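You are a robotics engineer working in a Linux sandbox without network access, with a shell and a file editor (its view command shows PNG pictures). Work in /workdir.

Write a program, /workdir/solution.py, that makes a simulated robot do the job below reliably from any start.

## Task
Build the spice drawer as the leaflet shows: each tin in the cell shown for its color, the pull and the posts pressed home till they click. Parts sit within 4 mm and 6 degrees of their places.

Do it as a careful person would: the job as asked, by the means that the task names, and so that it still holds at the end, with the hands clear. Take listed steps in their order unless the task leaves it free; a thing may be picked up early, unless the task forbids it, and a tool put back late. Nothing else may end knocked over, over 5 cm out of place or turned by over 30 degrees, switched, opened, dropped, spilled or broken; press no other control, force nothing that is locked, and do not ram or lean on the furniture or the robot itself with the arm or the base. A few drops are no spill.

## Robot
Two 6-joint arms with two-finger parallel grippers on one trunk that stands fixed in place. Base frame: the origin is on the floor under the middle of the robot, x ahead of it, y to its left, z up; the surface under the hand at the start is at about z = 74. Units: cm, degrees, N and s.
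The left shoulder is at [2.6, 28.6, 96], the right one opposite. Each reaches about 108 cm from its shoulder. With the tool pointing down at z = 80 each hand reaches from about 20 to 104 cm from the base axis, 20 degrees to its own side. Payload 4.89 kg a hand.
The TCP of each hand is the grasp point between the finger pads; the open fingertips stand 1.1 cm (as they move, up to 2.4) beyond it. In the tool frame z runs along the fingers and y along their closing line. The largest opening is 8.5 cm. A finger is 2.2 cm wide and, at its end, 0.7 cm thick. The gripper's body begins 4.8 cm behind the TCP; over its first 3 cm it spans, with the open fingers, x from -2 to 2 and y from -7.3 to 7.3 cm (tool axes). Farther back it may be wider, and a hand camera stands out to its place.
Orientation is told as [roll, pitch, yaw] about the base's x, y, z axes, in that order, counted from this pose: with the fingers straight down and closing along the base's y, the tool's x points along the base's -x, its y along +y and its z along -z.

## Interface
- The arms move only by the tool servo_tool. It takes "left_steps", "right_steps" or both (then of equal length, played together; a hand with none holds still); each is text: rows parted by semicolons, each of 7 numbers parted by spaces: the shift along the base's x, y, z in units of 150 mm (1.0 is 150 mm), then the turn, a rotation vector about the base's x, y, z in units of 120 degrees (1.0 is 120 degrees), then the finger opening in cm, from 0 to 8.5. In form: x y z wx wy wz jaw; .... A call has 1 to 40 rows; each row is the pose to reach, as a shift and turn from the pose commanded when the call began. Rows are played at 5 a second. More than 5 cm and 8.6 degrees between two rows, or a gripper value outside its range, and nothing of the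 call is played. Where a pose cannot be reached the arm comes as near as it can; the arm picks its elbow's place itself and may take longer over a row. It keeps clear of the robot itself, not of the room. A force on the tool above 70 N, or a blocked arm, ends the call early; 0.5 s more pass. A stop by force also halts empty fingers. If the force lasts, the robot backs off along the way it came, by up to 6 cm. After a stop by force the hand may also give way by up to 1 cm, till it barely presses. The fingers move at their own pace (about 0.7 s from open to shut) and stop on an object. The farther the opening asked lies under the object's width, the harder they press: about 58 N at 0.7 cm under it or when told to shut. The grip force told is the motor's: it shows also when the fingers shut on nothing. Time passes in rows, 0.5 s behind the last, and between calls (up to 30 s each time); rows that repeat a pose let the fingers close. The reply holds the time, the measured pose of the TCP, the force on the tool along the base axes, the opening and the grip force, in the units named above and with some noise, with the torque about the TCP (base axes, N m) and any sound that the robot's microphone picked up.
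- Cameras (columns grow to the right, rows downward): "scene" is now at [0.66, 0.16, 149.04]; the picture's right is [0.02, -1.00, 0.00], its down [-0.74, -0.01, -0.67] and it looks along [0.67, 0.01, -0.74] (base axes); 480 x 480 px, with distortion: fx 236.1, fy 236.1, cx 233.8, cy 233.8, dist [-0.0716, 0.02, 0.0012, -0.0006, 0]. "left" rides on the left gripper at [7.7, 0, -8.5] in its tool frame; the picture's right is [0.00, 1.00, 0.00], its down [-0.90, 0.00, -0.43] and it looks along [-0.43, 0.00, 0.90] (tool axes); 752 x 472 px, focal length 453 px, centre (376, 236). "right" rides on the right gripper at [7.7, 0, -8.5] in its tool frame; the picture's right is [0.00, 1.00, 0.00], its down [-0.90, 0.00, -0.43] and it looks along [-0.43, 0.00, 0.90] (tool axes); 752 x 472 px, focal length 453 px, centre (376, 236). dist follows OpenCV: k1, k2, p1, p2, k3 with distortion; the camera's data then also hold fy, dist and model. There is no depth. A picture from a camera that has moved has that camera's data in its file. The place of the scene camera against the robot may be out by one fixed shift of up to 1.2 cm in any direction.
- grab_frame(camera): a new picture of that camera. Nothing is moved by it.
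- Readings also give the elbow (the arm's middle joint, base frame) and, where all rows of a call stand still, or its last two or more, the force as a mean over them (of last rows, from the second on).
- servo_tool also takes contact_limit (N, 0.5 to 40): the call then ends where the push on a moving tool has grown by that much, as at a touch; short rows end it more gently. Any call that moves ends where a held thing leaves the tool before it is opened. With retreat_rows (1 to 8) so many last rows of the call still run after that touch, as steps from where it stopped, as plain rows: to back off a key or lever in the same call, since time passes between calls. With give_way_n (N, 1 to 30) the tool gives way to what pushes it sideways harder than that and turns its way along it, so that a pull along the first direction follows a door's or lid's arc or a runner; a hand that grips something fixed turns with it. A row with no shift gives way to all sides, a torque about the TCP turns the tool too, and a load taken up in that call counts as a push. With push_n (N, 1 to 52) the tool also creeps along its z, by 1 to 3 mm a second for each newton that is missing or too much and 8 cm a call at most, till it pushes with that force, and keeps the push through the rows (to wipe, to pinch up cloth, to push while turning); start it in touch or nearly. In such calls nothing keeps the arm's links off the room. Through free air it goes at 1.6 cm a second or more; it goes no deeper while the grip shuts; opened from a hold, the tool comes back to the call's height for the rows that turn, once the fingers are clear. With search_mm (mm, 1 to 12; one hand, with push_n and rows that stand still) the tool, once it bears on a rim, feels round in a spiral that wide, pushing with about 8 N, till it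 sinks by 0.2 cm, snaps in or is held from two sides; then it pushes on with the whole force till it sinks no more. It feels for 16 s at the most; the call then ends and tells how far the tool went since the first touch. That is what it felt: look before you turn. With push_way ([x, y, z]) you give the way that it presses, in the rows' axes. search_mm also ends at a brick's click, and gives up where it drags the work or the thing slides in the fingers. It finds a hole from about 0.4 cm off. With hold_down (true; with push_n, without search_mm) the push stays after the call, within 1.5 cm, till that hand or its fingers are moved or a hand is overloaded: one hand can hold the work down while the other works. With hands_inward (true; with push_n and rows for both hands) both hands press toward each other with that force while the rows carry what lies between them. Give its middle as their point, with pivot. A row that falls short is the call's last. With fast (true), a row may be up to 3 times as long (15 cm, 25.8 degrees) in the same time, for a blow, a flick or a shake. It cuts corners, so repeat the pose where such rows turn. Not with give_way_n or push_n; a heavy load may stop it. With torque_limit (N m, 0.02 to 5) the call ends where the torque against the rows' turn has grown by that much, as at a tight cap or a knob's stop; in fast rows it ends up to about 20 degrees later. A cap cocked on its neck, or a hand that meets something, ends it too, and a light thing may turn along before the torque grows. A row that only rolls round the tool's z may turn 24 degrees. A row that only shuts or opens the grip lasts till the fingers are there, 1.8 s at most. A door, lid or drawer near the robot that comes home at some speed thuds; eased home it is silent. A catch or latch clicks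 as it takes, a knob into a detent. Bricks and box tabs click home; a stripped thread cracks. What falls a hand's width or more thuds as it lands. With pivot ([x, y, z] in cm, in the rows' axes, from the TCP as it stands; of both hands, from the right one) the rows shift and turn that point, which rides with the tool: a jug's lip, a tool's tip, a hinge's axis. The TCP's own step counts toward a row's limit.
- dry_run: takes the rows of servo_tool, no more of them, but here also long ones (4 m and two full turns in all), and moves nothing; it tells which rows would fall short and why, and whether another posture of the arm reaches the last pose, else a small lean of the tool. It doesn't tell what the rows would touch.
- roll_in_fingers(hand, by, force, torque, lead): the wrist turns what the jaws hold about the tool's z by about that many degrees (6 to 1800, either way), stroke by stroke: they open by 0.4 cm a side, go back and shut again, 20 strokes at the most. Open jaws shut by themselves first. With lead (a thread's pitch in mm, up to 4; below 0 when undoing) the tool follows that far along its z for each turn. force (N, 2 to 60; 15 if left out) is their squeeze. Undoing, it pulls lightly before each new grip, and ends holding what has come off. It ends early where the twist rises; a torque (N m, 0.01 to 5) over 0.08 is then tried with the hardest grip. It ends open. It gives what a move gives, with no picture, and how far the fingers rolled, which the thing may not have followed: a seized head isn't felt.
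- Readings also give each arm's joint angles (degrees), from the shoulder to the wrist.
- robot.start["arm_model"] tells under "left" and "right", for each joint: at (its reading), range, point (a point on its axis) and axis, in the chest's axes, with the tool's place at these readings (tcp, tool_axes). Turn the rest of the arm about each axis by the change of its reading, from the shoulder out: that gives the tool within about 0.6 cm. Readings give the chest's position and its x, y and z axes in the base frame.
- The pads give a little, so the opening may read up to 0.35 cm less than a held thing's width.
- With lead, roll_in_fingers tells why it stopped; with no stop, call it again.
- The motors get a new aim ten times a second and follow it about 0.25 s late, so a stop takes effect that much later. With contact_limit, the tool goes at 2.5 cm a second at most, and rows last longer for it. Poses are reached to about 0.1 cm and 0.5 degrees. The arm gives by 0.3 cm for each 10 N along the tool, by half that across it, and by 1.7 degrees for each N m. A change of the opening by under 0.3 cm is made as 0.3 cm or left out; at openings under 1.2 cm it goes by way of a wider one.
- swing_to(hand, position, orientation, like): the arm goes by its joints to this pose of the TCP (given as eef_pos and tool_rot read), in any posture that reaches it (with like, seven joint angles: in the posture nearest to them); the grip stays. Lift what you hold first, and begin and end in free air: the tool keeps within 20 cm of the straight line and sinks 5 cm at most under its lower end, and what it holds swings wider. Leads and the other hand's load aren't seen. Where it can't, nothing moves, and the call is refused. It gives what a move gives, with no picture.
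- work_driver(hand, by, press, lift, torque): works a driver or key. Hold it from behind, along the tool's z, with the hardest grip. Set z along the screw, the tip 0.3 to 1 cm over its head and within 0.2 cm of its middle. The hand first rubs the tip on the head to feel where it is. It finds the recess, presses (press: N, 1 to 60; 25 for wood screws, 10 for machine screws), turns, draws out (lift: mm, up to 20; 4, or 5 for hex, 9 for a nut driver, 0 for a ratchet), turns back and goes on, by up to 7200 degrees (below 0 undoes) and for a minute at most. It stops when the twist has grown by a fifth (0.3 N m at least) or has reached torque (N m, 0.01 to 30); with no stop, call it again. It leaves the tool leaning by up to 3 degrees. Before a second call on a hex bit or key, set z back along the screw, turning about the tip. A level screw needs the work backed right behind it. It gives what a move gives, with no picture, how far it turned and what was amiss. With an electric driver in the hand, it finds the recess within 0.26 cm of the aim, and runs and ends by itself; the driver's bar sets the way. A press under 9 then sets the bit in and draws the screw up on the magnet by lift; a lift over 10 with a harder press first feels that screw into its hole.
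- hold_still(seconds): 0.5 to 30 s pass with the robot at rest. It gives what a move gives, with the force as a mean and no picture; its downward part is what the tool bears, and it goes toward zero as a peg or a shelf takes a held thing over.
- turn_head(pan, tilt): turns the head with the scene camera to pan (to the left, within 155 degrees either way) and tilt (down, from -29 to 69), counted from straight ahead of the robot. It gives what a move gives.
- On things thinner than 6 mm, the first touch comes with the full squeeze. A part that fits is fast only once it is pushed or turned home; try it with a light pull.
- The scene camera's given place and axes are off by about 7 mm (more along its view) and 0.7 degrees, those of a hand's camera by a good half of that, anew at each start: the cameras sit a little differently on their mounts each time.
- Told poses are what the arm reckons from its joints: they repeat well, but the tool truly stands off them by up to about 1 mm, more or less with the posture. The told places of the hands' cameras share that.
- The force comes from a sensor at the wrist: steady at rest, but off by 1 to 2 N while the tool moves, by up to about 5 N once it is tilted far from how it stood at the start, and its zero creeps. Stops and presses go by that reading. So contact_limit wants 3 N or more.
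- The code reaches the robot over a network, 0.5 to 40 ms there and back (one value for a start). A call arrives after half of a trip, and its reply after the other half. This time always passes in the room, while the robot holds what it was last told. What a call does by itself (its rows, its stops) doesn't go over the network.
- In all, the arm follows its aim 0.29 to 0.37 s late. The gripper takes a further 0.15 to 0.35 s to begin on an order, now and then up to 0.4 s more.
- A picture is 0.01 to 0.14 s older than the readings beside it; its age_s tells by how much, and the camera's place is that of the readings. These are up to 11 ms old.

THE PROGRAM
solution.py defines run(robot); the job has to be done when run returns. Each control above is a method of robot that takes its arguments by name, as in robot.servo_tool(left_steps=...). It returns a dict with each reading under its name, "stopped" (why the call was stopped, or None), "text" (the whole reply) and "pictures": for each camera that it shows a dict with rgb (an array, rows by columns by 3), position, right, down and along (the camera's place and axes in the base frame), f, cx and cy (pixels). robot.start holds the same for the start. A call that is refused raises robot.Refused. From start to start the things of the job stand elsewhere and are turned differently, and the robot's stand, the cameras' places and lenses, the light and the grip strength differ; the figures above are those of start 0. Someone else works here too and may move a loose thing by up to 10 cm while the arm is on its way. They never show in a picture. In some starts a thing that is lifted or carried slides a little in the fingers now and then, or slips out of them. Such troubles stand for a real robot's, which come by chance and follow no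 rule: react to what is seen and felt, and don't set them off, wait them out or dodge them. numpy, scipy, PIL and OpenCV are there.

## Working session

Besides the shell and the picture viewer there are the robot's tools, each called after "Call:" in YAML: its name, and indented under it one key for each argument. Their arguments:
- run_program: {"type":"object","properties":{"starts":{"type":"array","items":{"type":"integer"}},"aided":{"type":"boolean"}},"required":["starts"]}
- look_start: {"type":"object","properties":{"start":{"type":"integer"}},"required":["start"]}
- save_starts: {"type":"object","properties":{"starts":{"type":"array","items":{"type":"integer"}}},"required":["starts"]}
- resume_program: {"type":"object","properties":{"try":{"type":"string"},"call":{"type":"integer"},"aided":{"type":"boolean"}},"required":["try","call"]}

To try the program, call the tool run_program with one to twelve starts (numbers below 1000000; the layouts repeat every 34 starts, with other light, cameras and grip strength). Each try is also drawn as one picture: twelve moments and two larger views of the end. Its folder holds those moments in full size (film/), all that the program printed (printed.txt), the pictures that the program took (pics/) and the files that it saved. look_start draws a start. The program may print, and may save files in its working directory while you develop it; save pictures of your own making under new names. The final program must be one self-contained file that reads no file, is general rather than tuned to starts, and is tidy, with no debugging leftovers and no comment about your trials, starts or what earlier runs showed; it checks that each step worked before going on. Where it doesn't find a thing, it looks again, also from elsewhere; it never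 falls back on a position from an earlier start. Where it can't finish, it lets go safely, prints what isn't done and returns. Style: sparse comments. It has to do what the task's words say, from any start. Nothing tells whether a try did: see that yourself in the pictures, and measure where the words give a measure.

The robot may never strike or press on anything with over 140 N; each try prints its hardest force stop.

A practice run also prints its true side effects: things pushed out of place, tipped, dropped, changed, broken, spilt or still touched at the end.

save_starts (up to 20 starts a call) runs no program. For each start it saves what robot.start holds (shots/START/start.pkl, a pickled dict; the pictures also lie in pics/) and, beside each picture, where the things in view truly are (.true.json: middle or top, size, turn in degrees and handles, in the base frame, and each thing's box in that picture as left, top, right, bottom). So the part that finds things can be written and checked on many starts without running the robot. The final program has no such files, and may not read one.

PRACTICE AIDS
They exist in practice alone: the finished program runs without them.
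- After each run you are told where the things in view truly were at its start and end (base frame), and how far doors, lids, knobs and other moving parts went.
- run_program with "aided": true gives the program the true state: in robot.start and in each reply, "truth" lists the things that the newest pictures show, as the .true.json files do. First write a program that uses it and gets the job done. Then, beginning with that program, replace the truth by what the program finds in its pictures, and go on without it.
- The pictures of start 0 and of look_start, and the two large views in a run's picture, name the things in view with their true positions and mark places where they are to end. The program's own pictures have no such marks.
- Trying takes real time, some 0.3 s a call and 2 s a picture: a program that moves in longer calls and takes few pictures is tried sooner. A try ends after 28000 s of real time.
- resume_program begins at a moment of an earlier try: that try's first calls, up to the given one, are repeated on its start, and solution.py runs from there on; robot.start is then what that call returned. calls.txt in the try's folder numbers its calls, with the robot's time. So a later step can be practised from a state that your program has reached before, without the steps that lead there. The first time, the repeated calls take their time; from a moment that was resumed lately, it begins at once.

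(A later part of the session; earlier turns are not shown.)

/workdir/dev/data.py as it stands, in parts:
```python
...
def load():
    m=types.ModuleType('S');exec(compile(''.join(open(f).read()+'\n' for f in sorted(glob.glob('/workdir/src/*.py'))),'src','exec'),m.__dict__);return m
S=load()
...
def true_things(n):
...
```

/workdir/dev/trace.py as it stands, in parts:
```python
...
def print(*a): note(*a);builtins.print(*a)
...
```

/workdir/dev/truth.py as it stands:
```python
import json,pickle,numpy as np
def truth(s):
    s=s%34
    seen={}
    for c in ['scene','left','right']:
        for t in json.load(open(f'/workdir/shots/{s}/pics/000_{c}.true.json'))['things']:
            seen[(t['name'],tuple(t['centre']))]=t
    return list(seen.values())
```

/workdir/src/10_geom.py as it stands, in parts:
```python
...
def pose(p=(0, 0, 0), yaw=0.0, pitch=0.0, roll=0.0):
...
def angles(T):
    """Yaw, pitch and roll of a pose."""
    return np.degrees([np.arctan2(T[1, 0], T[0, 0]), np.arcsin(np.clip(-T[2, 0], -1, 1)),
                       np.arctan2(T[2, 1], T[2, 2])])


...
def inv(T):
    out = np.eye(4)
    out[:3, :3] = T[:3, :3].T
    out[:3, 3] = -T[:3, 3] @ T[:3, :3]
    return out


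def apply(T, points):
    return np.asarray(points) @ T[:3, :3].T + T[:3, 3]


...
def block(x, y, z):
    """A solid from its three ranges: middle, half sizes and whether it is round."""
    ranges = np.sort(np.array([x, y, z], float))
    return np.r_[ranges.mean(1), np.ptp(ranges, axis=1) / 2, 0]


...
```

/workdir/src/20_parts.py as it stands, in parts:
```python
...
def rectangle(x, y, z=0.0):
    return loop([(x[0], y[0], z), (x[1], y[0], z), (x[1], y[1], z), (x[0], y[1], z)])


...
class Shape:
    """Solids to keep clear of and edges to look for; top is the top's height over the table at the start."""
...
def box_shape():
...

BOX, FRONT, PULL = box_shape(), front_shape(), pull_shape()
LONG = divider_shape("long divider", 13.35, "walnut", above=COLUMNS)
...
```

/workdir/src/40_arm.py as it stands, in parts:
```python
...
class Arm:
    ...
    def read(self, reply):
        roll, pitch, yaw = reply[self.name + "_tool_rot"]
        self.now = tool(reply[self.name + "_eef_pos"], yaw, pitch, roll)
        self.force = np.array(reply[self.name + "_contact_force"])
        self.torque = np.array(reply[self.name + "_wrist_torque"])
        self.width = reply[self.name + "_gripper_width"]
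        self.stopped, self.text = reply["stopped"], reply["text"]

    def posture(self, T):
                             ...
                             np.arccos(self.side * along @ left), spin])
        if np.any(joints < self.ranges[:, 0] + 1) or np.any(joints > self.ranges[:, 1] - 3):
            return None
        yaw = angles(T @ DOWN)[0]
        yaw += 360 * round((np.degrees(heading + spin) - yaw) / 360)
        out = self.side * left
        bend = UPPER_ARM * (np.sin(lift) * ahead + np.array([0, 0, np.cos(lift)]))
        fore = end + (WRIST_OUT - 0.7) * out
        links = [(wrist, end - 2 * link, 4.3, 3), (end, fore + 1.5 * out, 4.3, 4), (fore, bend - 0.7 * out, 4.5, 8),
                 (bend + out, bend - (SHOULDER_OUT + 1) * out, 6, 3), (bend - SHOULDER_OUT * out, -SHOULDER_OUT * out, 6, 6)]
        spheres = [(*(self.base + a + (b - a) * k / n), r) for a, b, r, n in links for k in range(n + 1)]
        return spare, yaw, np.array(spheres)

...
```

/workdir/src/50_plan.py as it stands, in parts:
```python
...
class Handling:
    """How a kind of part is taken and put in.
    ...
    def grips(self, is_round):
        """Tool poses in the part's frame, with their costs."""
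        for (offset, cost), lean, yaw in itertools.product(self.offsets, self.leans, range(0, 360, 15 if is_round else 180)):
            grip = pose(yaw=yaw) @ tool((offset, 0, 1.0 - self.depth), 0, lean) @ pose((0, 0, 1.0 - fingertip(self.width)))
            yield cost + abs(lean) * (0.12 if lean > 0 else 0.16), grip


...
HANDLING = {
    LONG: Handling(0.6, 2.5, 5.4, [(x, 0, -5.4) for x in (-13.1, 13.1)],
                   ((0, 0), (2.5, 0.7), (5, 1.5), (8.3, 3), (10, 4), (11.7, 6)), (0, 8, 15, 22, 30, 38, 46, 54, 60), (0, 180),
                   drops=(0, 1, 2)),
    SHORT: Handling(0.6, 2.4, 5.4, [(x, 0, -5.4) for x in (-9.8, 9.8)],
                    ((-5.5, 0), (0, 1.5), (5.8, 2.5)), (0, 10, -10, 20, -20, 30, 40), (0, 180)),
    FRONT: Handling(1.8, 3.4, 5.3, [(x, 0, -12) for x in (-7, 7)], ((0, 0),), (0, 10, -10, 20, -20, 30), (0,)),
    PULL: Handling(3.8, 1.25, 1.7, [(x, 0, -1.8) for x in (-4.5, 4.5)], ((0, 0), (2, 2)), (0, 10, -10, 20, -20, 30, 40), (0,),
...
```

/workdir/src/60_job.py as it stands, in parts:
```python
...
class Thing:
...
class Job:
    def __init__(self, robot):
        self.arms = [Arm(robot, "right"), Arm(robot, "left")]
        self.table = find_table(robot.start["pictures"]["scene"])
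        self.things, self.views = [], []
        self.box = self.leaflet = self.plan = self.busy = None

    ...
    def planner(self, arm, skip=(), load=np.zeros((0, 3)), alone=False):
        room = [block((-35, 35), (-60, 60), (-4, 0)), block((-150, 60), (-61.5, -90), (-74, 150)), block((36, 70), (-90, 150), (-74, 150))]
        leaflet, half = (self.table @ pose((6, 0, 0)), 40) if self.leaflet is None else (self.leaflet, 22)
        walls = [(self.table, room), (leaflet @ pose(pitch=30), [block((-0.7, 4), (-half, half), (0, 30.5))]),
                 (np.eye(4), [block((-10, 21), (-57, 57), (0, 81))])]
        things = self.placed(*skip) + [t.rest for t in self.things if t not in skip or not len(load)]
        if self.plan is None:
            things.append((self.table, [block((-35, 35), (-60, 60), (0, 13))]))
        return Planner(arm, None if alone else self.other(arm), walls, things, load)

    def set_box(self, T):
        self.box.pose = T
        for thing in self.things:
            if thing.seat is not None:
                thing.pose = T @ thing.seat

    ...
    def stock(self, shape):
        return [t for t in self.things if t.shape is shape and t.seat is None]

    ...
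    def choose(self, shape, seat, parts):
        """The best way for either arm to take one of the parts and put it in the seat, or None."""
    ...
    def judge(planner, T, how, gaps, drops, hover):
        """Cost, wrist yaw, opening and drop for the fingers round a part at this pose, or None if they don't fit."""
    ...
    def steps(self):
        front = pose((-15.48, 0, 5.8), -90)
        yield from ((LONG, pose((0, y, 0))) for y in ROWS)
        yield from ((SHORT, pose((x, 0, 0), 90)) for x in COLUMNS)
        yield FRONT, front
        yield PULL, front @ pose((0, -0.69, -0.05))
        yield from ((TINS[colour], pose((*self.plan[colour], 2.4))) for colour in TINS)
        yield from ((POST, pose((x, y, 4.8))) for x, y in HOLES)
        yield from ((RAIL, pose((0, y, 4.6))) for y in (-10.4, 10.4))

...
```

View /workdir/tmp/v.png

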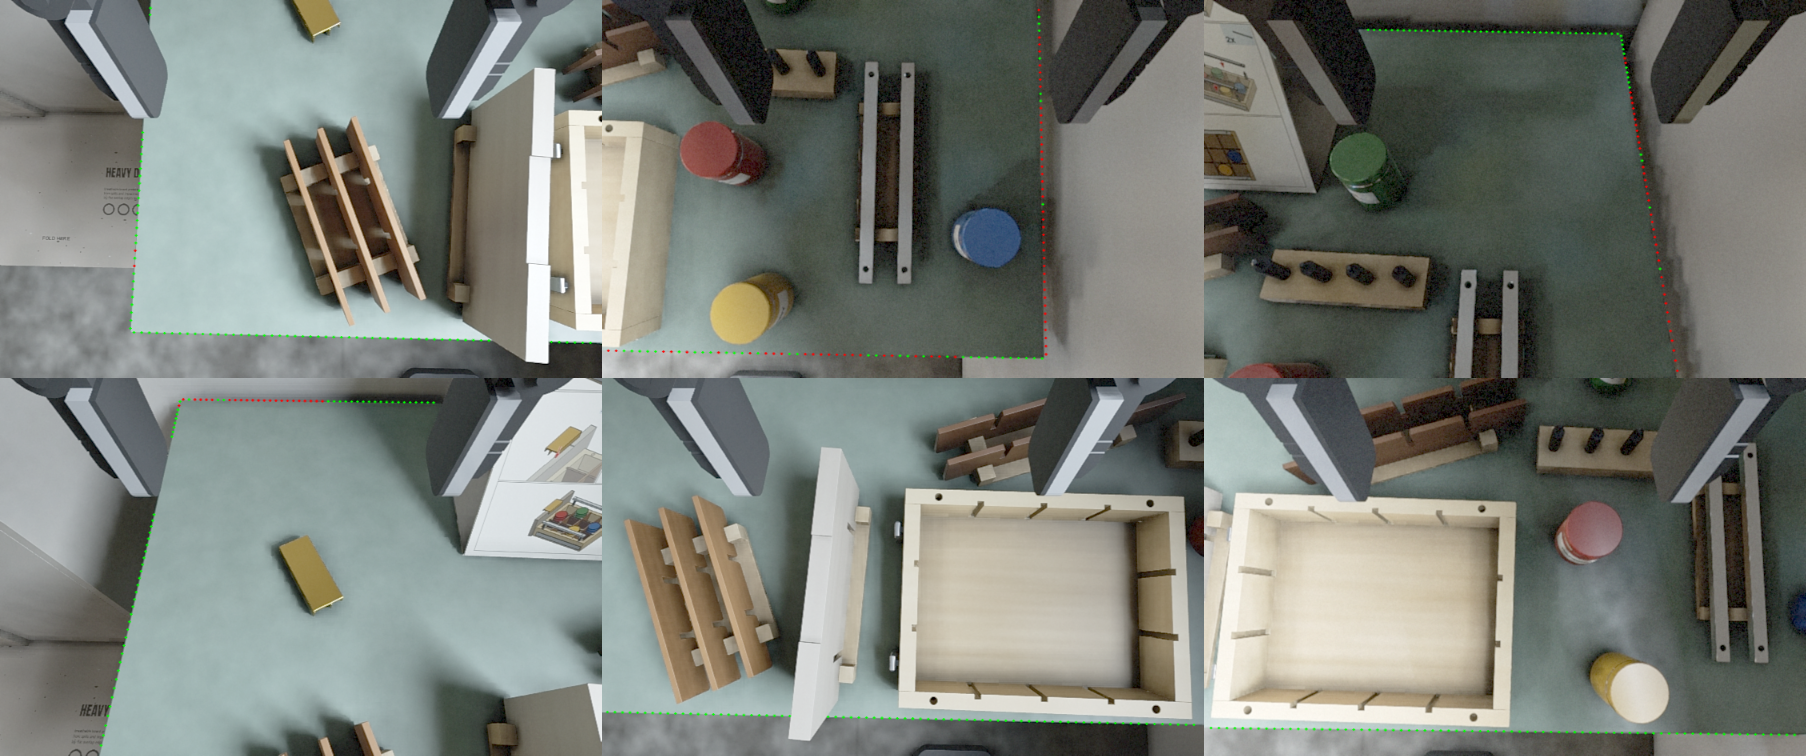

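```bash
cd /workdir; python3 - <<'E'
s=open('src/60_job.py').read()
s=s.replace("room = [block((-35, 35), (-60, 60), (-4, 0)), block((-150, 60), (-61.5, -90), (-74, 150)), block((36, 70), (-90, 150), (-74, 150))]",
"room = TABLE.solids + [block((-150, 60), (self.table_doubt - 61.9, -90), (-74, 150)), block((36, 70), (-90, 150), (-74, 150))]")
s=s.replace("        self.things, self.views = [], []\n","        self.things, self.views, self.table_doubt = [], [], 4.0\n")
s=s.replace("front = pose((-15.48, 0, 5.8), -90)","front = pose((-15.48, 0, 6.0), -90)")
open('src/60_job.py','w').write(s)
s=open('src/20_parts.py').read()
s=s.replace('BOX, FRONT, PULL = box_shape()','TABLE = Shape("table", 0, [block((-35, 35), (-60, 60), (-4, 0))], rectangle((-35, 35), (-60, 60)), None)\nBOX, FRONT, PULL = box_shape()')
open('src/20_parts.py','w').write(s)
s=open('src/50_plan.py').read()
s=s.replace("FRONT: Handling(1.8, 3.4, 5.3,","FRONT: Handling(1.8, 3.4, 5.1,")
open('src/50_plan.py','w').write(s)
s=open('src/40_arm.py').read()
s=s.replace("(end, fore + 1.5 * out, 4.3, 4)","(end, fore + 1.7 * out, 4.3, 4)")
open('src/40_arm.py','w').write(s)
E
cd dev; cat > t_plan.py <<'E'
from data import *
import time
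S.note=lambda *a:None
class R: pass
def job(n):
    r=R();r.start=pickle.load(open(f'/workdir/shots/{n}/start.pkl','rb'));J=S.Job(r)
    yaw=round(S.angles(J.table)[0]/15)*15;J.table=S.pose(J.table[:3,3],yaw)@S.pose((1.7,1.5,0));J.table_doubt=0
    J.things=[S.Thing(s,T) for s,T in true_things(n)];J.box=[t for t in J.things if t.shape is S.BOX][0]
    far=max(S.apply(S.inv(J.table),S.apply(t.pose,[(13,0,0),(-13,0,0)]))[:,0].max() for t in J.things if t.shape is S.LONG)
    J.leaflet=J.table@S.pose((max(10,far+3),0,.5))
    J.plan={'red': (-9.9, 0.0), 'green': (-3.3, 6.6), 'blue': (9.9, 0.0), 'yellow': (3.3, -6.6)};return J
def why(J,sh,seat):
    how=S.HANDLING[sh]
    for arm in J.arms:
        for part in J.stock(sh):
            pl=J.planner(arm,[part],alone=True);a=[];b=[];both=0
            for cost,grip in how.grips(not sh.period):
                t=J.judge(pl,part.pose@grip,how,how.gaps,(0,),S.PICK_HOVER)
                p=any(J.judge(pl,J.box.pose@seat@S.pose(yaw=u)@grip,how,(0.35,),how.drops,how.entry+4) for u in how.turns[::3 if len(how.turns)>2 else 1])
                k=(round(np.linalg.norm(grip[:2,3])),round(S.angles(grip@S.DOWN)[1]))
                if t:a.append(k)
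                if p:b.append(k)
                both+=bool(t and p)
            print('   ',arm.name,part.pose[:2,3].round(1),round(S.angles(part.pose)[0]),'seat',(J.box.pose@seat)[:2,3].round(1),'take',sorted(set(a))[:8],'put',sorted(set(b))[:8],'both',both)
if __name__=='__main__':
  for n in map(int,sys.argv[1:]):
    J=job(n);out=[];t=time.time()
    for sh,seat in J.steps():
        if not J.stock(sh): out.append(sh.name[:2]+':?');continue
        m=J.choose(sh,seat,J.stock(sh))
        if m is None: print(' ',n,sh.name);why(J,sh,seat);out.append(sh.name[:2]+':NONE');p=J.stock(sh)[0];p.seat=seat
        else:
            m.part.seat=m.seat;J.busy=m.arm;a=S.angles(m.grip@S.DOWN)
            out.append('%s%s%d'%(sh.name[0],m.arm.name[0].upper(),round(a[1]))+('/%d'%round(np.linalg.norm(m.grip[:2,3])) if sh is S.LONG else '')+('d%g'%m.drop if m.drop else ''))
        J.set_box(J.box.pose)
    print(n,' '.join(o for o in out if o[2:] not in('0','0/0')),flush=True)
E
export OMP_NUM_THREADS=1 OPENBLAS_NUM_THREADS=1; (python3 t_plan.py $(seq 0 16) > ../tmp/p1.txt 2>&1 &) ; timeout 560 python3 t_plan.py $(seq 17 33) > ../tmp/p2.txt 2>&1; sleep 3; cat ../tmp/p1.txt ../tmp/p2.txt | cut -c1-260
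```

```text
0 lR30/6 gR10 pR16 rR-10
  1 rail
    right [ 81.8 -44. ] 18 seat [58.4  6.2] take [] put [(0, -20), (0, -10), (0, 0), (0, 10), (0, 20), (1, 30), (4, -20), (4, -10)] both 0
    left [ 81.8 -44. ] 18 seat [58.4  6.2] take [] put [(0, -20), (0, -10), (0, 0), (0, 10), (0, 20), (1, 30), (4, -20), (4, -10)] both 0
1 lL0/2 lR22/1 gR10 pR16 ra:NONE
2 lL15/3 lL30/3 yR20 gR20 pR24
3 lR8/0 lR38/1 yR20 rR10 pR16 rR30
4 lR15/0 bR10 pR8
  5 rail
    right [ 74.5 -41.7] 2 seat [79.4  3.3] take [] put [(0, -20), (0, -10), (0, 0), (0, 10), (0, 20), (1, 30), (4, -20), (4, -10)] both 0
    left [ 74.5 -41.7] 2 seat [79.4  3.3] take [] put [(0, -20), (0, -10), (0, 0), (0, 10), (0, 20), (1, 30), (4, -20), (4, -10)] both 0
5 lL15/0 lR30/3 bR30 pR16 ra:NONE
6 lR15/5 lR30/3 pL10 yR20 pR8 pR8 pR16 pR8 rR-20
  7 rail
    right [ 74.  -40.9] 0 seat [80.3  5.1] take [] put [(0, -20), (0, -10), (0, 0), (0, 10), (0, 20), (1, 30), (4, -20), (4, -10)] both 0
    left [ 74.  -40.9] 0 seat [80.3  5.1] take [] put [(0, -20), (0, -10), (0, 0), (0, 10), (0, 20), (1, 30), (4, -20), (4, -10)] both 0
7 lL15/0 pu:? bR30 gR10 pR16 ra:NONE
8 lL15/0 lL30/1 gR30 rR10 pR16
9 lR15/3 lR38/1 pL10 rR30 pR16 rR-20
  10 rail
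    right [ 73.2 -44.3] -12 seat [77.5  2.5] take [] put [(0, -20), (0, -10), (0, 0), (0, 10), (0, 20), (1, 30), (4, -20), (4, -10)] both 0
    left [ 73.2 -44.3] -12 seat [77.5  2.5] take [] put [(0, -20), (0, -10), (0, 0), (0, 10), (0, 20), (1, 30), (4, -20), (4, -10)] both 0
10 lL8/0 pL-10 pR8 pR8 ra:NONE
  11 pull
    right [108.8  34.2] 113 seat [69.3 20.6] take [] put [(0, -20), (0, -10), (0, 10), (0, 20), (1, 30), (1, 40), (2, -20), (2, -10)] both 0
    left [108.8  34.2] 113 seat [69.3 20.6] take [] put [(0, -20), (0, -10), (0, 0), (0, 10), (0, 20), (1, 30), (1, 40), (2, -20)] both 0
11 lL15/3 lL30/1 pu:NONE yR30 pR16
  12 rail
    right [ 75.9 -41. ] -1 seat [80.3  3.8] take [] put [(0, -20), (0, -10), (0, 0), (0, 10), (0, 20), (1, 30), (4, -20), (4, -10)] both 0
    left [ 75.9 -41. ] -1 seat [80.3  3.8] take [] put [(0, -20), (0, -10), (0, 0), (0, 10), (0, 20), (1, 30), (4, -20), (4, -10)] both 0
12 lL8/0 lL8/0 gR30 pR16 ra:NONE
  13 rail
    right [ 71.2 -49.9] -14 seat [77.2 -1. ] take [] put [(0, -20), (0, -10), (0, 0), (0, 10), (0, 20), (1, 30), (4, -20), (4, -10)] both 0
    left [ 71.2 -49.9] -14 seat [77.2 -1. ] take [] put [(0, -20), (0, -10), (0, 0), (0, 10), (0, 20), (1, 30), (4, -20), (4, -10)] both 0
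13 lR8/0 ra:NONE
  14 pull
    right [97.3 26.7] -137 seat [68.4 14.5] take [] put [(0, -20), (0, -10), (0, 0), (0, 10), (0, 20), (1, 30), (1, 40), (2, -20)] both 0
    left [97.3 26.7] -137 seat [68.4 14.5] take [] put [(0, -20), (0, -10), (0, 0), (0, 10), (0, 20), (1, 30), (1, 40), (2, -20)] both 0
14 lR0/2 lR22/3 pu:NONE gR20 pR8 rR-20
15 lL15/0 lL30/3 yR20 gR10 pR32 rR-10 rR30
16 lR15/3 lR38/3 bR20 pR16
17 lL22/1 bR20 gR10 pR8
18 lR15/3 lR30/1 pR16
19 pR10 gR10
20 lR15/3 lR30/3 pR8 pR8 pR16 pR8
21 lL15/0 lL30/1 pR16 rR10 rR-10
  22 red tin
    right [ 67.1 -34.8] -62 seat [ 69.7 -10.3] take [(0, -30), (0, -20), (0, -10), (0, 0), (0, 10), (0, 20), (0, 30), (1, 40)] put [(0, -30), (0, -20), (0, -10), (0, 0), (0, 10), (0, 20), (0, 30), (1, 40)] both 169
    left [ 67.1 -34.8] -62 seat [ 69.7 -10.3] take [(0, -30), (0, -20), (0, 20), (0, 30), (1, 40)] put [(0, -30), (0, -20), (0, -10), (0, 0), (0, 10), (0, 20), (0, 30), (1, 40)] both 21
  22 rail
    right [ 69.1 -46.3] 4 seat [78.9  0.8] take [] put [(0, -20), (0, -10), (0, 0), (0, 10), (0, 20), (1, 30), (4, -20), (4, -10)] both 0
    right [ 69.4 -50.5] 4 seat [78.9  0.8] take [] put [(0, -20), (0, -10), (0, 0), (0, 10), (0, 20), (1, 30), (4, -20), (4, -10)] both 0
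    left [ 69.1 -46.3] 4 seat [78.9  0.8] take [] put [(0, -20), (0, -10), (0, 0), (0, 10), (0, 20), (1, 30), (4, -20), (4, -10)] both 0
    left [ 69.4 -50.5] 4 seat [78.9  0.8] take [] put [(0, -20), (0, -10), (0, 0), (0, 10), (0, 20), (1, 30), (4, -20), (4, -10)] both 0
  22 rail
    right [ 69.4 -50.5] 4 seat [58.2 -1.8] take [] put [(0, -20), (0, -10), (0, 0), (0, 10), (0, 20), (1, 30), (4, -20), (4, -10)] both 0
    left [ 69.4 -50.5] 4 seat [58.2 -1.8] take [] put [(0, -20), (0, -10), (0, 0), (0, 10), (0, 20), (1, 30), (4, -20), (4, -10)] both 0
22 lL15/0 bR10 re:NONE pR8 ra:NONE ra:NONE
  23 rail
    right [ 87.5 -43.3] 3 seat [86.5  4.6] take [] put [(0, -20), (0, 20), (1, 30), (4, 30), (5, -20), (5, -10), (5, 10), (5, 20)] both 0
    left [ 87.5 -43.3] 3 seat [86.5  4.6] take [] put [(0, -20), (0, -10), (0, 0), (0, 10), (0, 20), (1, 30), (4, -20), (4, -10)] both 0
23 lR22/11 lR46/9d1 pL30 bR20 gR10 rR10 pR32 pR8 ra:NONE
24 lL15/5 pR8 rR10 rR-20
25 lR15/3 lR46/1 gR30 pR24
  26 long divider
    right [97.5  0.4] -88 seat [79.7  3. ] take [] put [(0, 0), (0, 8), (0, 15), (1, 22), (1, 30), (1, 38), (1, 46), (1, 54)] both 0
    left [97.5  0.4] -88 seat [79.7  3. ] take [(9, 54), (10, 60), (11, 54), (11, 60), (13, 46), (13, 54), (13, 60)] put [(0, 0), (0, 8), (0, 15), (1, 22), (1, 30), (1, 38), (1, 46), (1, 54)] both 0
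26 lL30/6 lo:NONE gR10 rR10 pR32 pR16 rR-10
27 lL8/0 lL22/3 pR24 rR-20
  28 rail
    right [ 84.2 -54.6] 13 seat [82.7 -6.4] take [] put [(0, -20), (0, -10), (0, 0), (0, 10), (0, 20), (1, 30), (4, -20), (4, -10)] both 0
    left [ 84.2 -54.6] 13 seat [82.7 -6.4] take [] put [(0, -20), (0, -10), (0, 10), (0, 20), (1, 30), (4, -20), (4, 0), (4, 20)] both 0
28 lR15/0 lR30/3 gR20 pR8 ra:NONE
  29 pull
    right [98.1 29.5] 88 seat [73.5 14.1] take [] put [(0, -20), (0, -10), (0, 0), (0, 10), (0, 20), (1, 30), (1, 40), (2, -20)] both 0
    left [98.1 29.5] 88 seat [73.5 14.1] take [] put [(0, -20), (0, -10), (0, 0), (0, 10), (0, 20), (1, 30), (1, 40), (2, -20)] both 0
29 lR15/0 lR30/1 pu:NONE yR10 pR16
30 lR15/0 lR30/3 bR10 rR20 pR16
  31 long divider
    right [98.8  0.8] -93 seat [79.   5.1] take [] put [(0, 0), (0, 8), (0, 15), (1, 22), (1, 30), (1, 38), (1, 46), (1, 54)] both 0
    left [98.8  0.8] -93 seat [79.   5.1] take [] put [(0, 0), (0, 8), (0, 15), (1, 22), (1, 30), (1, 38), (1, 46), (1, 54)] both 0
  31 rail
    right [ 78.  -40.1] 1 seat [86.1  5.7] take [] put [(0, -20), (0, 20), (1, 30), (4, 30), (5, -20), (5, 20), (5, 30)] both 0
    left [ 78.  -40.1] 1 seat [86.1  5.7] take [] put [(0, -20), (0, -10), (0, 0), (0, 10), (0, 20), (1, 30), (4, -20), (4, -10)] both 0
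31 lR30/9 lo:NONE bR30 yR10 gR10 rR10 pR32 pR8 ra:NONE
32 lR8/0 lR22/1 rR20 pR16
  33 long divider
    right [97.2 -1.9] -83 seat [72.5 -4.5] take [] put [(0, 0), (0, 8), (0, 15), (1, 22), (1, 30), (1, 38), (1, 46), (1, 54)] both 0
    left [97.2 -1.9] -83 seat [72.5 -4.5] take [] put [(0, 0), (0, 8), (0, 15), (1, 22), (1, 30), (1, 38), (1, 46), (1, 54)] both 0
  33 red tin
    right [ 70.  -35.8] -128 seat [ 75.1 -14.6] take [(0, -30), (0, -20), (0, -10), (0, 0), (0, 10), (0, 20), (0, 30), (1, 40)] put [(0, -30), (0, -20), (0, -10), (0, 0), (0, 10), (0, 20), (0, 30), (1, 40)] both 180
    left [ 70.  -35.8] -128 seat [ 75.1 -14.6] take [(0, -30), (0, 30), (1, 40)] put [(0, -30), (0, -20), (0, -10), (0, 10), (0, 20), (0, 30), (1, 40)] both 12
33 lL30/3 lo:NONE fR20 pL20 bR20 yR10 re:NONE pR16 pR8 pR16
```

```bash
cd /workdir && ls && cat build.sh && wc -l src/*.py dev/* && cat src/10_geom.py src/20_parts.py
```

```text
build.sh
dev
pics
runs
shots
solution.py
src
start0
tmp
tools_montage.py
#!/bin/bash
# usage: build.sh extra-files...
cd /workdir
for f in src/*.py "$@"; do cat $f; echo; echo; done | python3 -c "import sys;print(sys.stdin.read().rstrip())" > solution.py
   129 src/10_geom.py
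   136 src/20_parts.py
   389 src/30_vision.py
   159 src/40_arm.py
   124 src/50_plan.py
   384 src/60_job.py
    59 dev/data.py
    34 dev/exp1.py
    25 dev/exp2.py
    40 dev/exp3.py
    20 dev/fake.py
     3 dev/lg.sh
    22 dev/m1.py
    21 dev/m2.py
    32 dev/m3.py
    28 dev/m4.py
    20 dev/mini.py
    23 dev/plot_layouts.py
     4 dev/quiet.py
    25 dev/reach.py
    16 dev/show.py
    12 dev/t_cal.py
    22 dev/t_col.py
    10 dev/t_ih.py
     6 dev/t_l2.py
    19 dev/t_leaf.py
    16 dev/t_ov.py
    36 dev/t_plan.py
    13 dev/t_scan.py
    40 dev/t_table.py
    16 dev/t_x.py
    12 dev/trace.py
     8 dev/truth.py
    70 dev/vis0.py
  1973 total
"""Builds the spice drawer: dividers, front, pull, tins, posts and rails, in the leaflet's order.

Units are cm, degrees and N. Poses are 4 x 4 matrices in the base frame. A part's frame lies in the
middle of its top face, with x along its length.
"""
import itertools
from functools import lru_cache

import cv2
import numpy as np
from scipy.spatial.transform import Rotation

TABLE_Z = 74.0
DOWN = np.diag([-1.0, 1.0, -1.0, 1.0])


class Trouble(Exception):
    """A step did not work."""


def pose(p=(0, 0, 0), yaw=0.0, pitch=0.0, roll=0.0):
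    a, b, c = np.radians([yaw, pitch, roll])
    ca, sa, cb, sb, cc, sc = np.cos(a), np.sin(a), np.cos(b), np.sin(b), np.cos(c), np.sin(c)
    return np.array([[ca * cb, ca * sb * sc - sa * cc, ca * sb * cc + sa * sc, p[0]],
                     [sa * cb, sa * sb * sc + ca * cc, sa * sb * cc - ca * sc, p[1]],
                     [-sb, cb * sc, cb * cc, p[2]],
                     [0, 0, 0, 1.0]])


def angles(T):
    """Yaw, pitch and roll of a pose."""
    return np.degrees([np.arctan2(T[1, 0], T[0, 0]), np.arcsin(np.clip(-T[2, 0], -1, 1)),
                       np.arctan2(T[2, 1], T[2, 2])])


def tool(p, yaw=0.0, pitch=0.0, roll=0.0):
    return pose(p, yaw, pitch, roll) @ DOWN


def inv(T):
    out = np.eye(4)
    out[:3, :3] = T[:3, :3].T
    out[:3, 3] = -T[:3, 3] @ T[:3, :3]
    return out


def apply(T, points):
    return np.asarray(points) @ T[:3, :3].T + T[:3, 3]


def shifted(T, by):
    out = T.copy()
    out[:3, 3] += by
    return out


def raised(T, height):
    return shifted(T, (0, 0, height))


def twist(v):
    """The pose for a shift v[:3] and a rotation vector v[3:6]."""
    out = np.eye(4)
    out[:3, :3] = cv2.Rodrigues(np.radians(np.asarray(v[3:6], float)))[0]
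    out[:3, 3] = v[:3]
    return out


def untwist(T):
    return np.r_[T[:3, 3], np.degrees(cv2.Rodrigues(T[:3, :3])[0][:, 0])]


def blend(A, B, k):
    return B if k == 1 else A @ twist(k * untwist(inv(A) @ B))


def gap(A, B):
    """Distance and angle between two poses."""
    cosine = (np.sum(A[:3, :3] * B[:3, :3]) - 1) / 2
    return np.linalg.norm(A[:3, 3] - B[:3, 3]), np.degrees(np.arccos(np.clip(cosine, -1, 1)))


def wrap(angle, period=360.0):
    return (angle + period / 2) % period - period / 2


def block(x, y, z):
    """A solid from its three ranges: middle, half sizes and whether it is round."""
    ranges = np.sort(np.array([x, y, z], float))
    return np.r_[ranges.mean(1), np.ptp(ranges, axis=1) / 2, 0]


def rod(radius, z, at=(0, 0)):
    return np.r_[at, np.mean(z), radius, radius, abs(z[1] - z[0]) / 2, 1]


class Solids:
    """Blocks and upright rods, each set with its own pose."""

    def __init__(self, placed):
        self.frames = np.array([inv(T @ pose(s[:3])) for T, solids in placed for s in solids]).reshape(-1, 4, 4)
        rows = np.array([s for _, solids in placed for s in solids]).reshape(-1, 7)
        self.half, self.round = rows[:, 3:6], rows[:, 6] > 0

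    def local(self, points):
        return points @ self.frames[:, :3, :3].transpose(0, 2, 1) + self.frames[:, None, :3, 3]

    def distance(self, points):
        q = np.abs(self.local(points))
        q[self.round, :, 0] = np.hypot(q[self.round, :, 0], q[self.round, :, 1])
        q[self.round, :, 1] = 0
        q -= self.half[:, None]
        x, y, z = q[..., 0], q[..., 1], q[..., 2]
        outside = np.sqrt(np.maximum(x, 0) ** 2 + np.maximum(y, 0) ** 2 + np.maximum(z, 0) ** 2)
        return (outside + np.minimum(np.maximum(np.maximum(x, y), z), 0)).min(0, initial=np.inf)

    def hides(self, eye, points, shrink=0.03):
        """Which of the points can't be seen from the eye."""
        origin = self.local(eye[None])
        ray = self.local(points) - origin
        ray[np.abs(ray) < 1e-9] = 1e-9
        half = self.half[:, None] - shrink
        ends = np.stack([(-half - origin) / ray, (half - origin) / ray])
        enter, leave = ends.min(0), ends.max(0)
        o, r = origin[self.round, :, :2], ray[self.round, :, :2]
        a, b, c = (r * r).sum(2), (o * r).sum(2), (o * o).sum(2) - half[self.round, :, 0] ** 2
        root = np.sqrt(np.maximum(b * b - a * c, 0))
        enter[self.round, :, 0], leave[self.round, :, 0] = (-b - root) / a, (-b + root) / a
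        return (np.maximum(enter.max(2), 0) < np.minimum(leave.min(2), 1)).any(0)
# ---------------------------------------------------------------- shapes of the parts

def loop(points):
    return list(zip(points, points[1:] + points[:1]))


def rectangle(x, y, z=0.0):
    return loop([(x[0], y[0], z), (x[1], y[0], z), (x[1], y[1], z), (x[0], y[1], z)])


def ring(radius, z=0.0, at=(0, 0)):
    n = int(8 + 6 * radius)
    turns, radius = np.arange(n) * 2 * np.pi / n, radius / np.cos(np.pi / n) ** 0.75
    return loop([(at[0] + radius * np.cos(a), at[1] + radius * np.sin(a), z) for a in turns])


def plate(outline, half, swap=False):
    """The edges of an outline (x, z) drawn out along y, or along x with swap."""
    faces = [[(s * half, u, z) if swap else (u, s * half, z) for u, z in outline] for s in (1, -1)]
    return loop(faces[0]) + loop(faces[1]) + list(zip(*faces))


def notches(places, z, depth):
    way = np.sign(depth)
    cut = [(0.55, 0), (0.35, 0.4 * way), (0.35, depth)]
    return [(x + s * u, z + v) for x in places for s in (-1, 1) for u, v in cut[::-s]]


class Shape:
    """Solids to keep clear of and edges to look for; top is the top's height over the table at the start."""

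    def __init__(self, name, top, solids, edges, colour, period=180):
        self.name, self.top, self.solids, self.colour, self.period = name, top, solids, colour, period
        pieces = []
        for a, b in np.array(edges, float):
            steps = np.linspace(a, b, int(np.linalg.norm(b - a) / 0.9) + 2)
            pieces += zip(steps, steps[1:])
        self.edges = np.array(pieces)
        rows = np.array(solids)
        self.low, self.high = (rows[:, :3] - rows[:, 3:6]).min(0), (rows[:, :3] + rows[:, 3:6]).max(0)

    def outline(self, eye):
        """The edges with the sides of the rods, as seen from a point in the part's frame."""
        out = [self.edges]
        for x, y, z, radius, _, half, is_rod in self.solids:
            away = np.hypot(eye[0] - x, eye[1] - y)
            if is_rod and away > 1.2 * radius:
                for a in np.arctan2(eye[1] - y, eye[0] - x) + np.array([1, -1]) * np.arccos(radius / away):
                    steps = np.linspace((0, 0, -half), (0, 0, half), int(2 * half / 0.6) + 2)
                    steps += (x + radius * np.cos(a), y + radius * np.sin(a), z)
                    out.append(np.stack([steps[:-1], steps[1:]], 1))
        return np.concatenate(out)


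COLUMNS, ROWS = (-6.6, 0.0, 6.6), (-3.3, 3.3)
HOLES = [(x, y) for y in (-10.4, 10.4) for x in (-11.0, 11.0)]


def box_shape():
    def wall(half, across, places):
        slots = [(p + s * 0.34, across + d) for p in places for s, d in ((-1, 0), (-1, 0.5), (1, 0.5), (1, 0))]
        return [(-half, across)] + slots

    side, end = wall(12.9, 9.6, COLUMNS), wall(9.6, 12.9, ROWS)
    inner = side + [(v, -u) for u, v in end]
    inner += [(-x, -y) for x, y in inner]
    edges = rectangle((-14.5, 14.5), (-11.2, 11.2)) + loop([(x, y, 0) for x, y in inner])
    edges += [((x, y, 0), (x, y, -3.5)) for x, y in inner if (abs(x) == 12.9) != (abs(y) == 9.6)]
    solids = [block((-14.5, 14.5), (-11.5, 11.5), (-6.2, -5.4))]
    for s in (1, -1):
        solids += [block((-14.5, 14.5), (9.6 * s, 11.2 * s), (-6.2, 0)), block((12.9 * s, 14.5 * s), (-11.2, 11.2), (-6.2, 0)),
                   block((-15.5, -15.0), (6.2 * s, 7.8 * s), (-4.9, -0.9))]
        edges += rectangle((-15.5, -15.0), (6.2 * s, 7.8 * s), -0.9)
    for hole in HOLES:
        edges += ring(0.43, 0, hole)
    return Shape("box", 6.2, solids, edges, "wood", 360)


def divider_shape(name, half, colour, above=(), below=()):
    outline = ([(-half, -5.0), (-half, 0)] + notches(above, 0, -2.7) + [(half, 0), (half, -5.0), (half - 0.2, -5.4)]
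               + notches(below, -5.4, 2.7)[::-1] + [(0.2 - half, -5.4)])
    solids = []
    for places, z in ((above, (-2.7, 0)), (below, (-5.4, -2.7))):
        ends = [-half] + [x + s * 0.45 for x in places for s in (-1, 1)] + [half]
        solids += [block(ends[k:k + 2], (-0.3, 0.3), z) for k in range(0, len(ends), 2)]
    return Shape(name, 6.0, solids + [block((-half, half), (-0.3, 0.3), (-2.8, -2.6))], plate(outline, 0.3), colour)


def front_shape():
    outline = [(-12.5, -12), (-12.5, 0), (-4.6, 0), (-4.6, -0.3), (4.6, -0.3), (4.6, 0), (12.5, 0), (12.5, -12)]
    slots = [((x + u, 0.9, -11.5), (x + u, 0.9, -6.6)) for x in (-7, 7) for u in (-0.375, 0.375)]
    solids = [block((-12.5, 12.5), (-0.9, 0.9), (-12, -0.3))]
    solids += [block((4.6 * s, 12.5 * s), (-0.9, 0.9), (-0.5, 0)) for s in (1, -1)]
    return Shape("front", 12.6, solids, plate(outline, 0.9) + slots, "white", 360)


def pull_shape():
    legs = [(-1.9, -1.65, -1.0), (-0.51, -0.26, -1.85), (1.65, 1.9, -1.85)]
    outline = [p for a, b, z in legs for p in ((a, -0.25), (a, z), (b, z), (b, -0.25))][1:-1] + [(1.9, 0), (-1.9, 0)]
    solids = [block((-4.5, 4.5), (-1.9, 1.9), (-0.25, 0))] + [block((-4.5, 4.5), (a, b), (z, 0)) for a, b, z in legs]
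    return Shape("pull", 1.85, solids, plate(outline, 4.5, swap=True), "gold", 360)


TABLE = Shape("table", 0, [block((-35, 35), (-60, 60), (-4, 0))], rectangle((-35, 35), (-60, 60)), None)
BOX, FRONT, PULL = box_shape(), front_shape(), pull_shape()
LONG = divider_shape("long divider", 13.35, "walnut", above=COLUMNS)
SHORT = divider_shape("short divider", 10.05, "cherry", below=ROWS)
TINS = {colour: Shape(colour + " tin", 7.8, [rod(2.8, (-7.8, 0))], ring(2.8) + ring(2.55, -7.8), colour, 0)
        for colour in ("blue", "yellow", "green", "red")}
POST = Shape("post", 7.2, [rod(0.3, (-1.2, 0)), rod(0.7, (-4.8, -1.2)), rod(0.39, (-6.0, -4.8))],
             ring(0.18) + ring(0.7, -1.2) + ring(0.7, -4.8), "black", 0)
POST_RACK = Shape("post rack", 2.4, [block((-8, 8), (-2.4, 2.4), (-2.4, 0))], rectangle((-8, 8), (-2.4, 2.4)), "wood")
RAIL = Shape("rail", 2.6, [block((-12.5, 12.5), (-0.7, 0.7), (-1, 0))],
             plate([(-12.5, -1), (-12.5, 0), (12.5, 0), (12.5, -1)], 0.7) + ring(0.35, 0, (11, 0)) + ring(0.35, 0, (-11, 0)),
             "metal")

# The rests that the parts stand in, in the frame of each part.
RESTS = {LONG: [block((-9.8, 9.8), (-2.2, 2.2), (-6, -3.6))], SHORT: [block((-7.5, 7.5), (-2.2, 2.2), (-6, -3.6))],
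         FRONT: [block((-10, 10), (-3, 3), (-12.6, -10))],
         RAIL: [block((-7.8, 7.8), (-2.1, 2.1), (-2.6, -2))] + [block((6.2 * s, 7.8 * s), (-2.1, 2.1), (-2.6, -0.6)) for s in (1, -1)]}


def on_sheet(u, v):
    """A point of the leaflet, which leans back by 30 degrees, from the middle of its lower edge."""
    return v * 0.5, -u, v * 0.866


def sheet_shape(*outlines):
    edges = [edge for points in outlines for edge in loop([on_sheet(*p) for p in points])]
    return Shape("leaflet", 0.5, [block((5, 6), (0, 1), (0, 1))], edges, "white")


PLAN_OUTLINE = [(14.5, 1.45), (14.5, 7.7), (6.5, 7.7), (6.5, 8.0), (6.05, 8.0), (6.05, 5.8), (5.6, 5.8), (5.6, 3.35),
                (6.05, 3.35), (6.05, 1.15), (6.5, 1.15), (6.5, 1.45)]
PLAN, LEAFLET = sheet_shape(PLAN_OUTLINE), sheet_shape(PLAN_OUTLINE, [(-21.07, 0), (21.07, 0), (21.07, 29.7), (-21.07, 29.7)])
CELLS = [(x, y) for x in (-9.9, -3.3, 3.3, 9.9) for y in (-6.6, 0.0, 6.6)]
```

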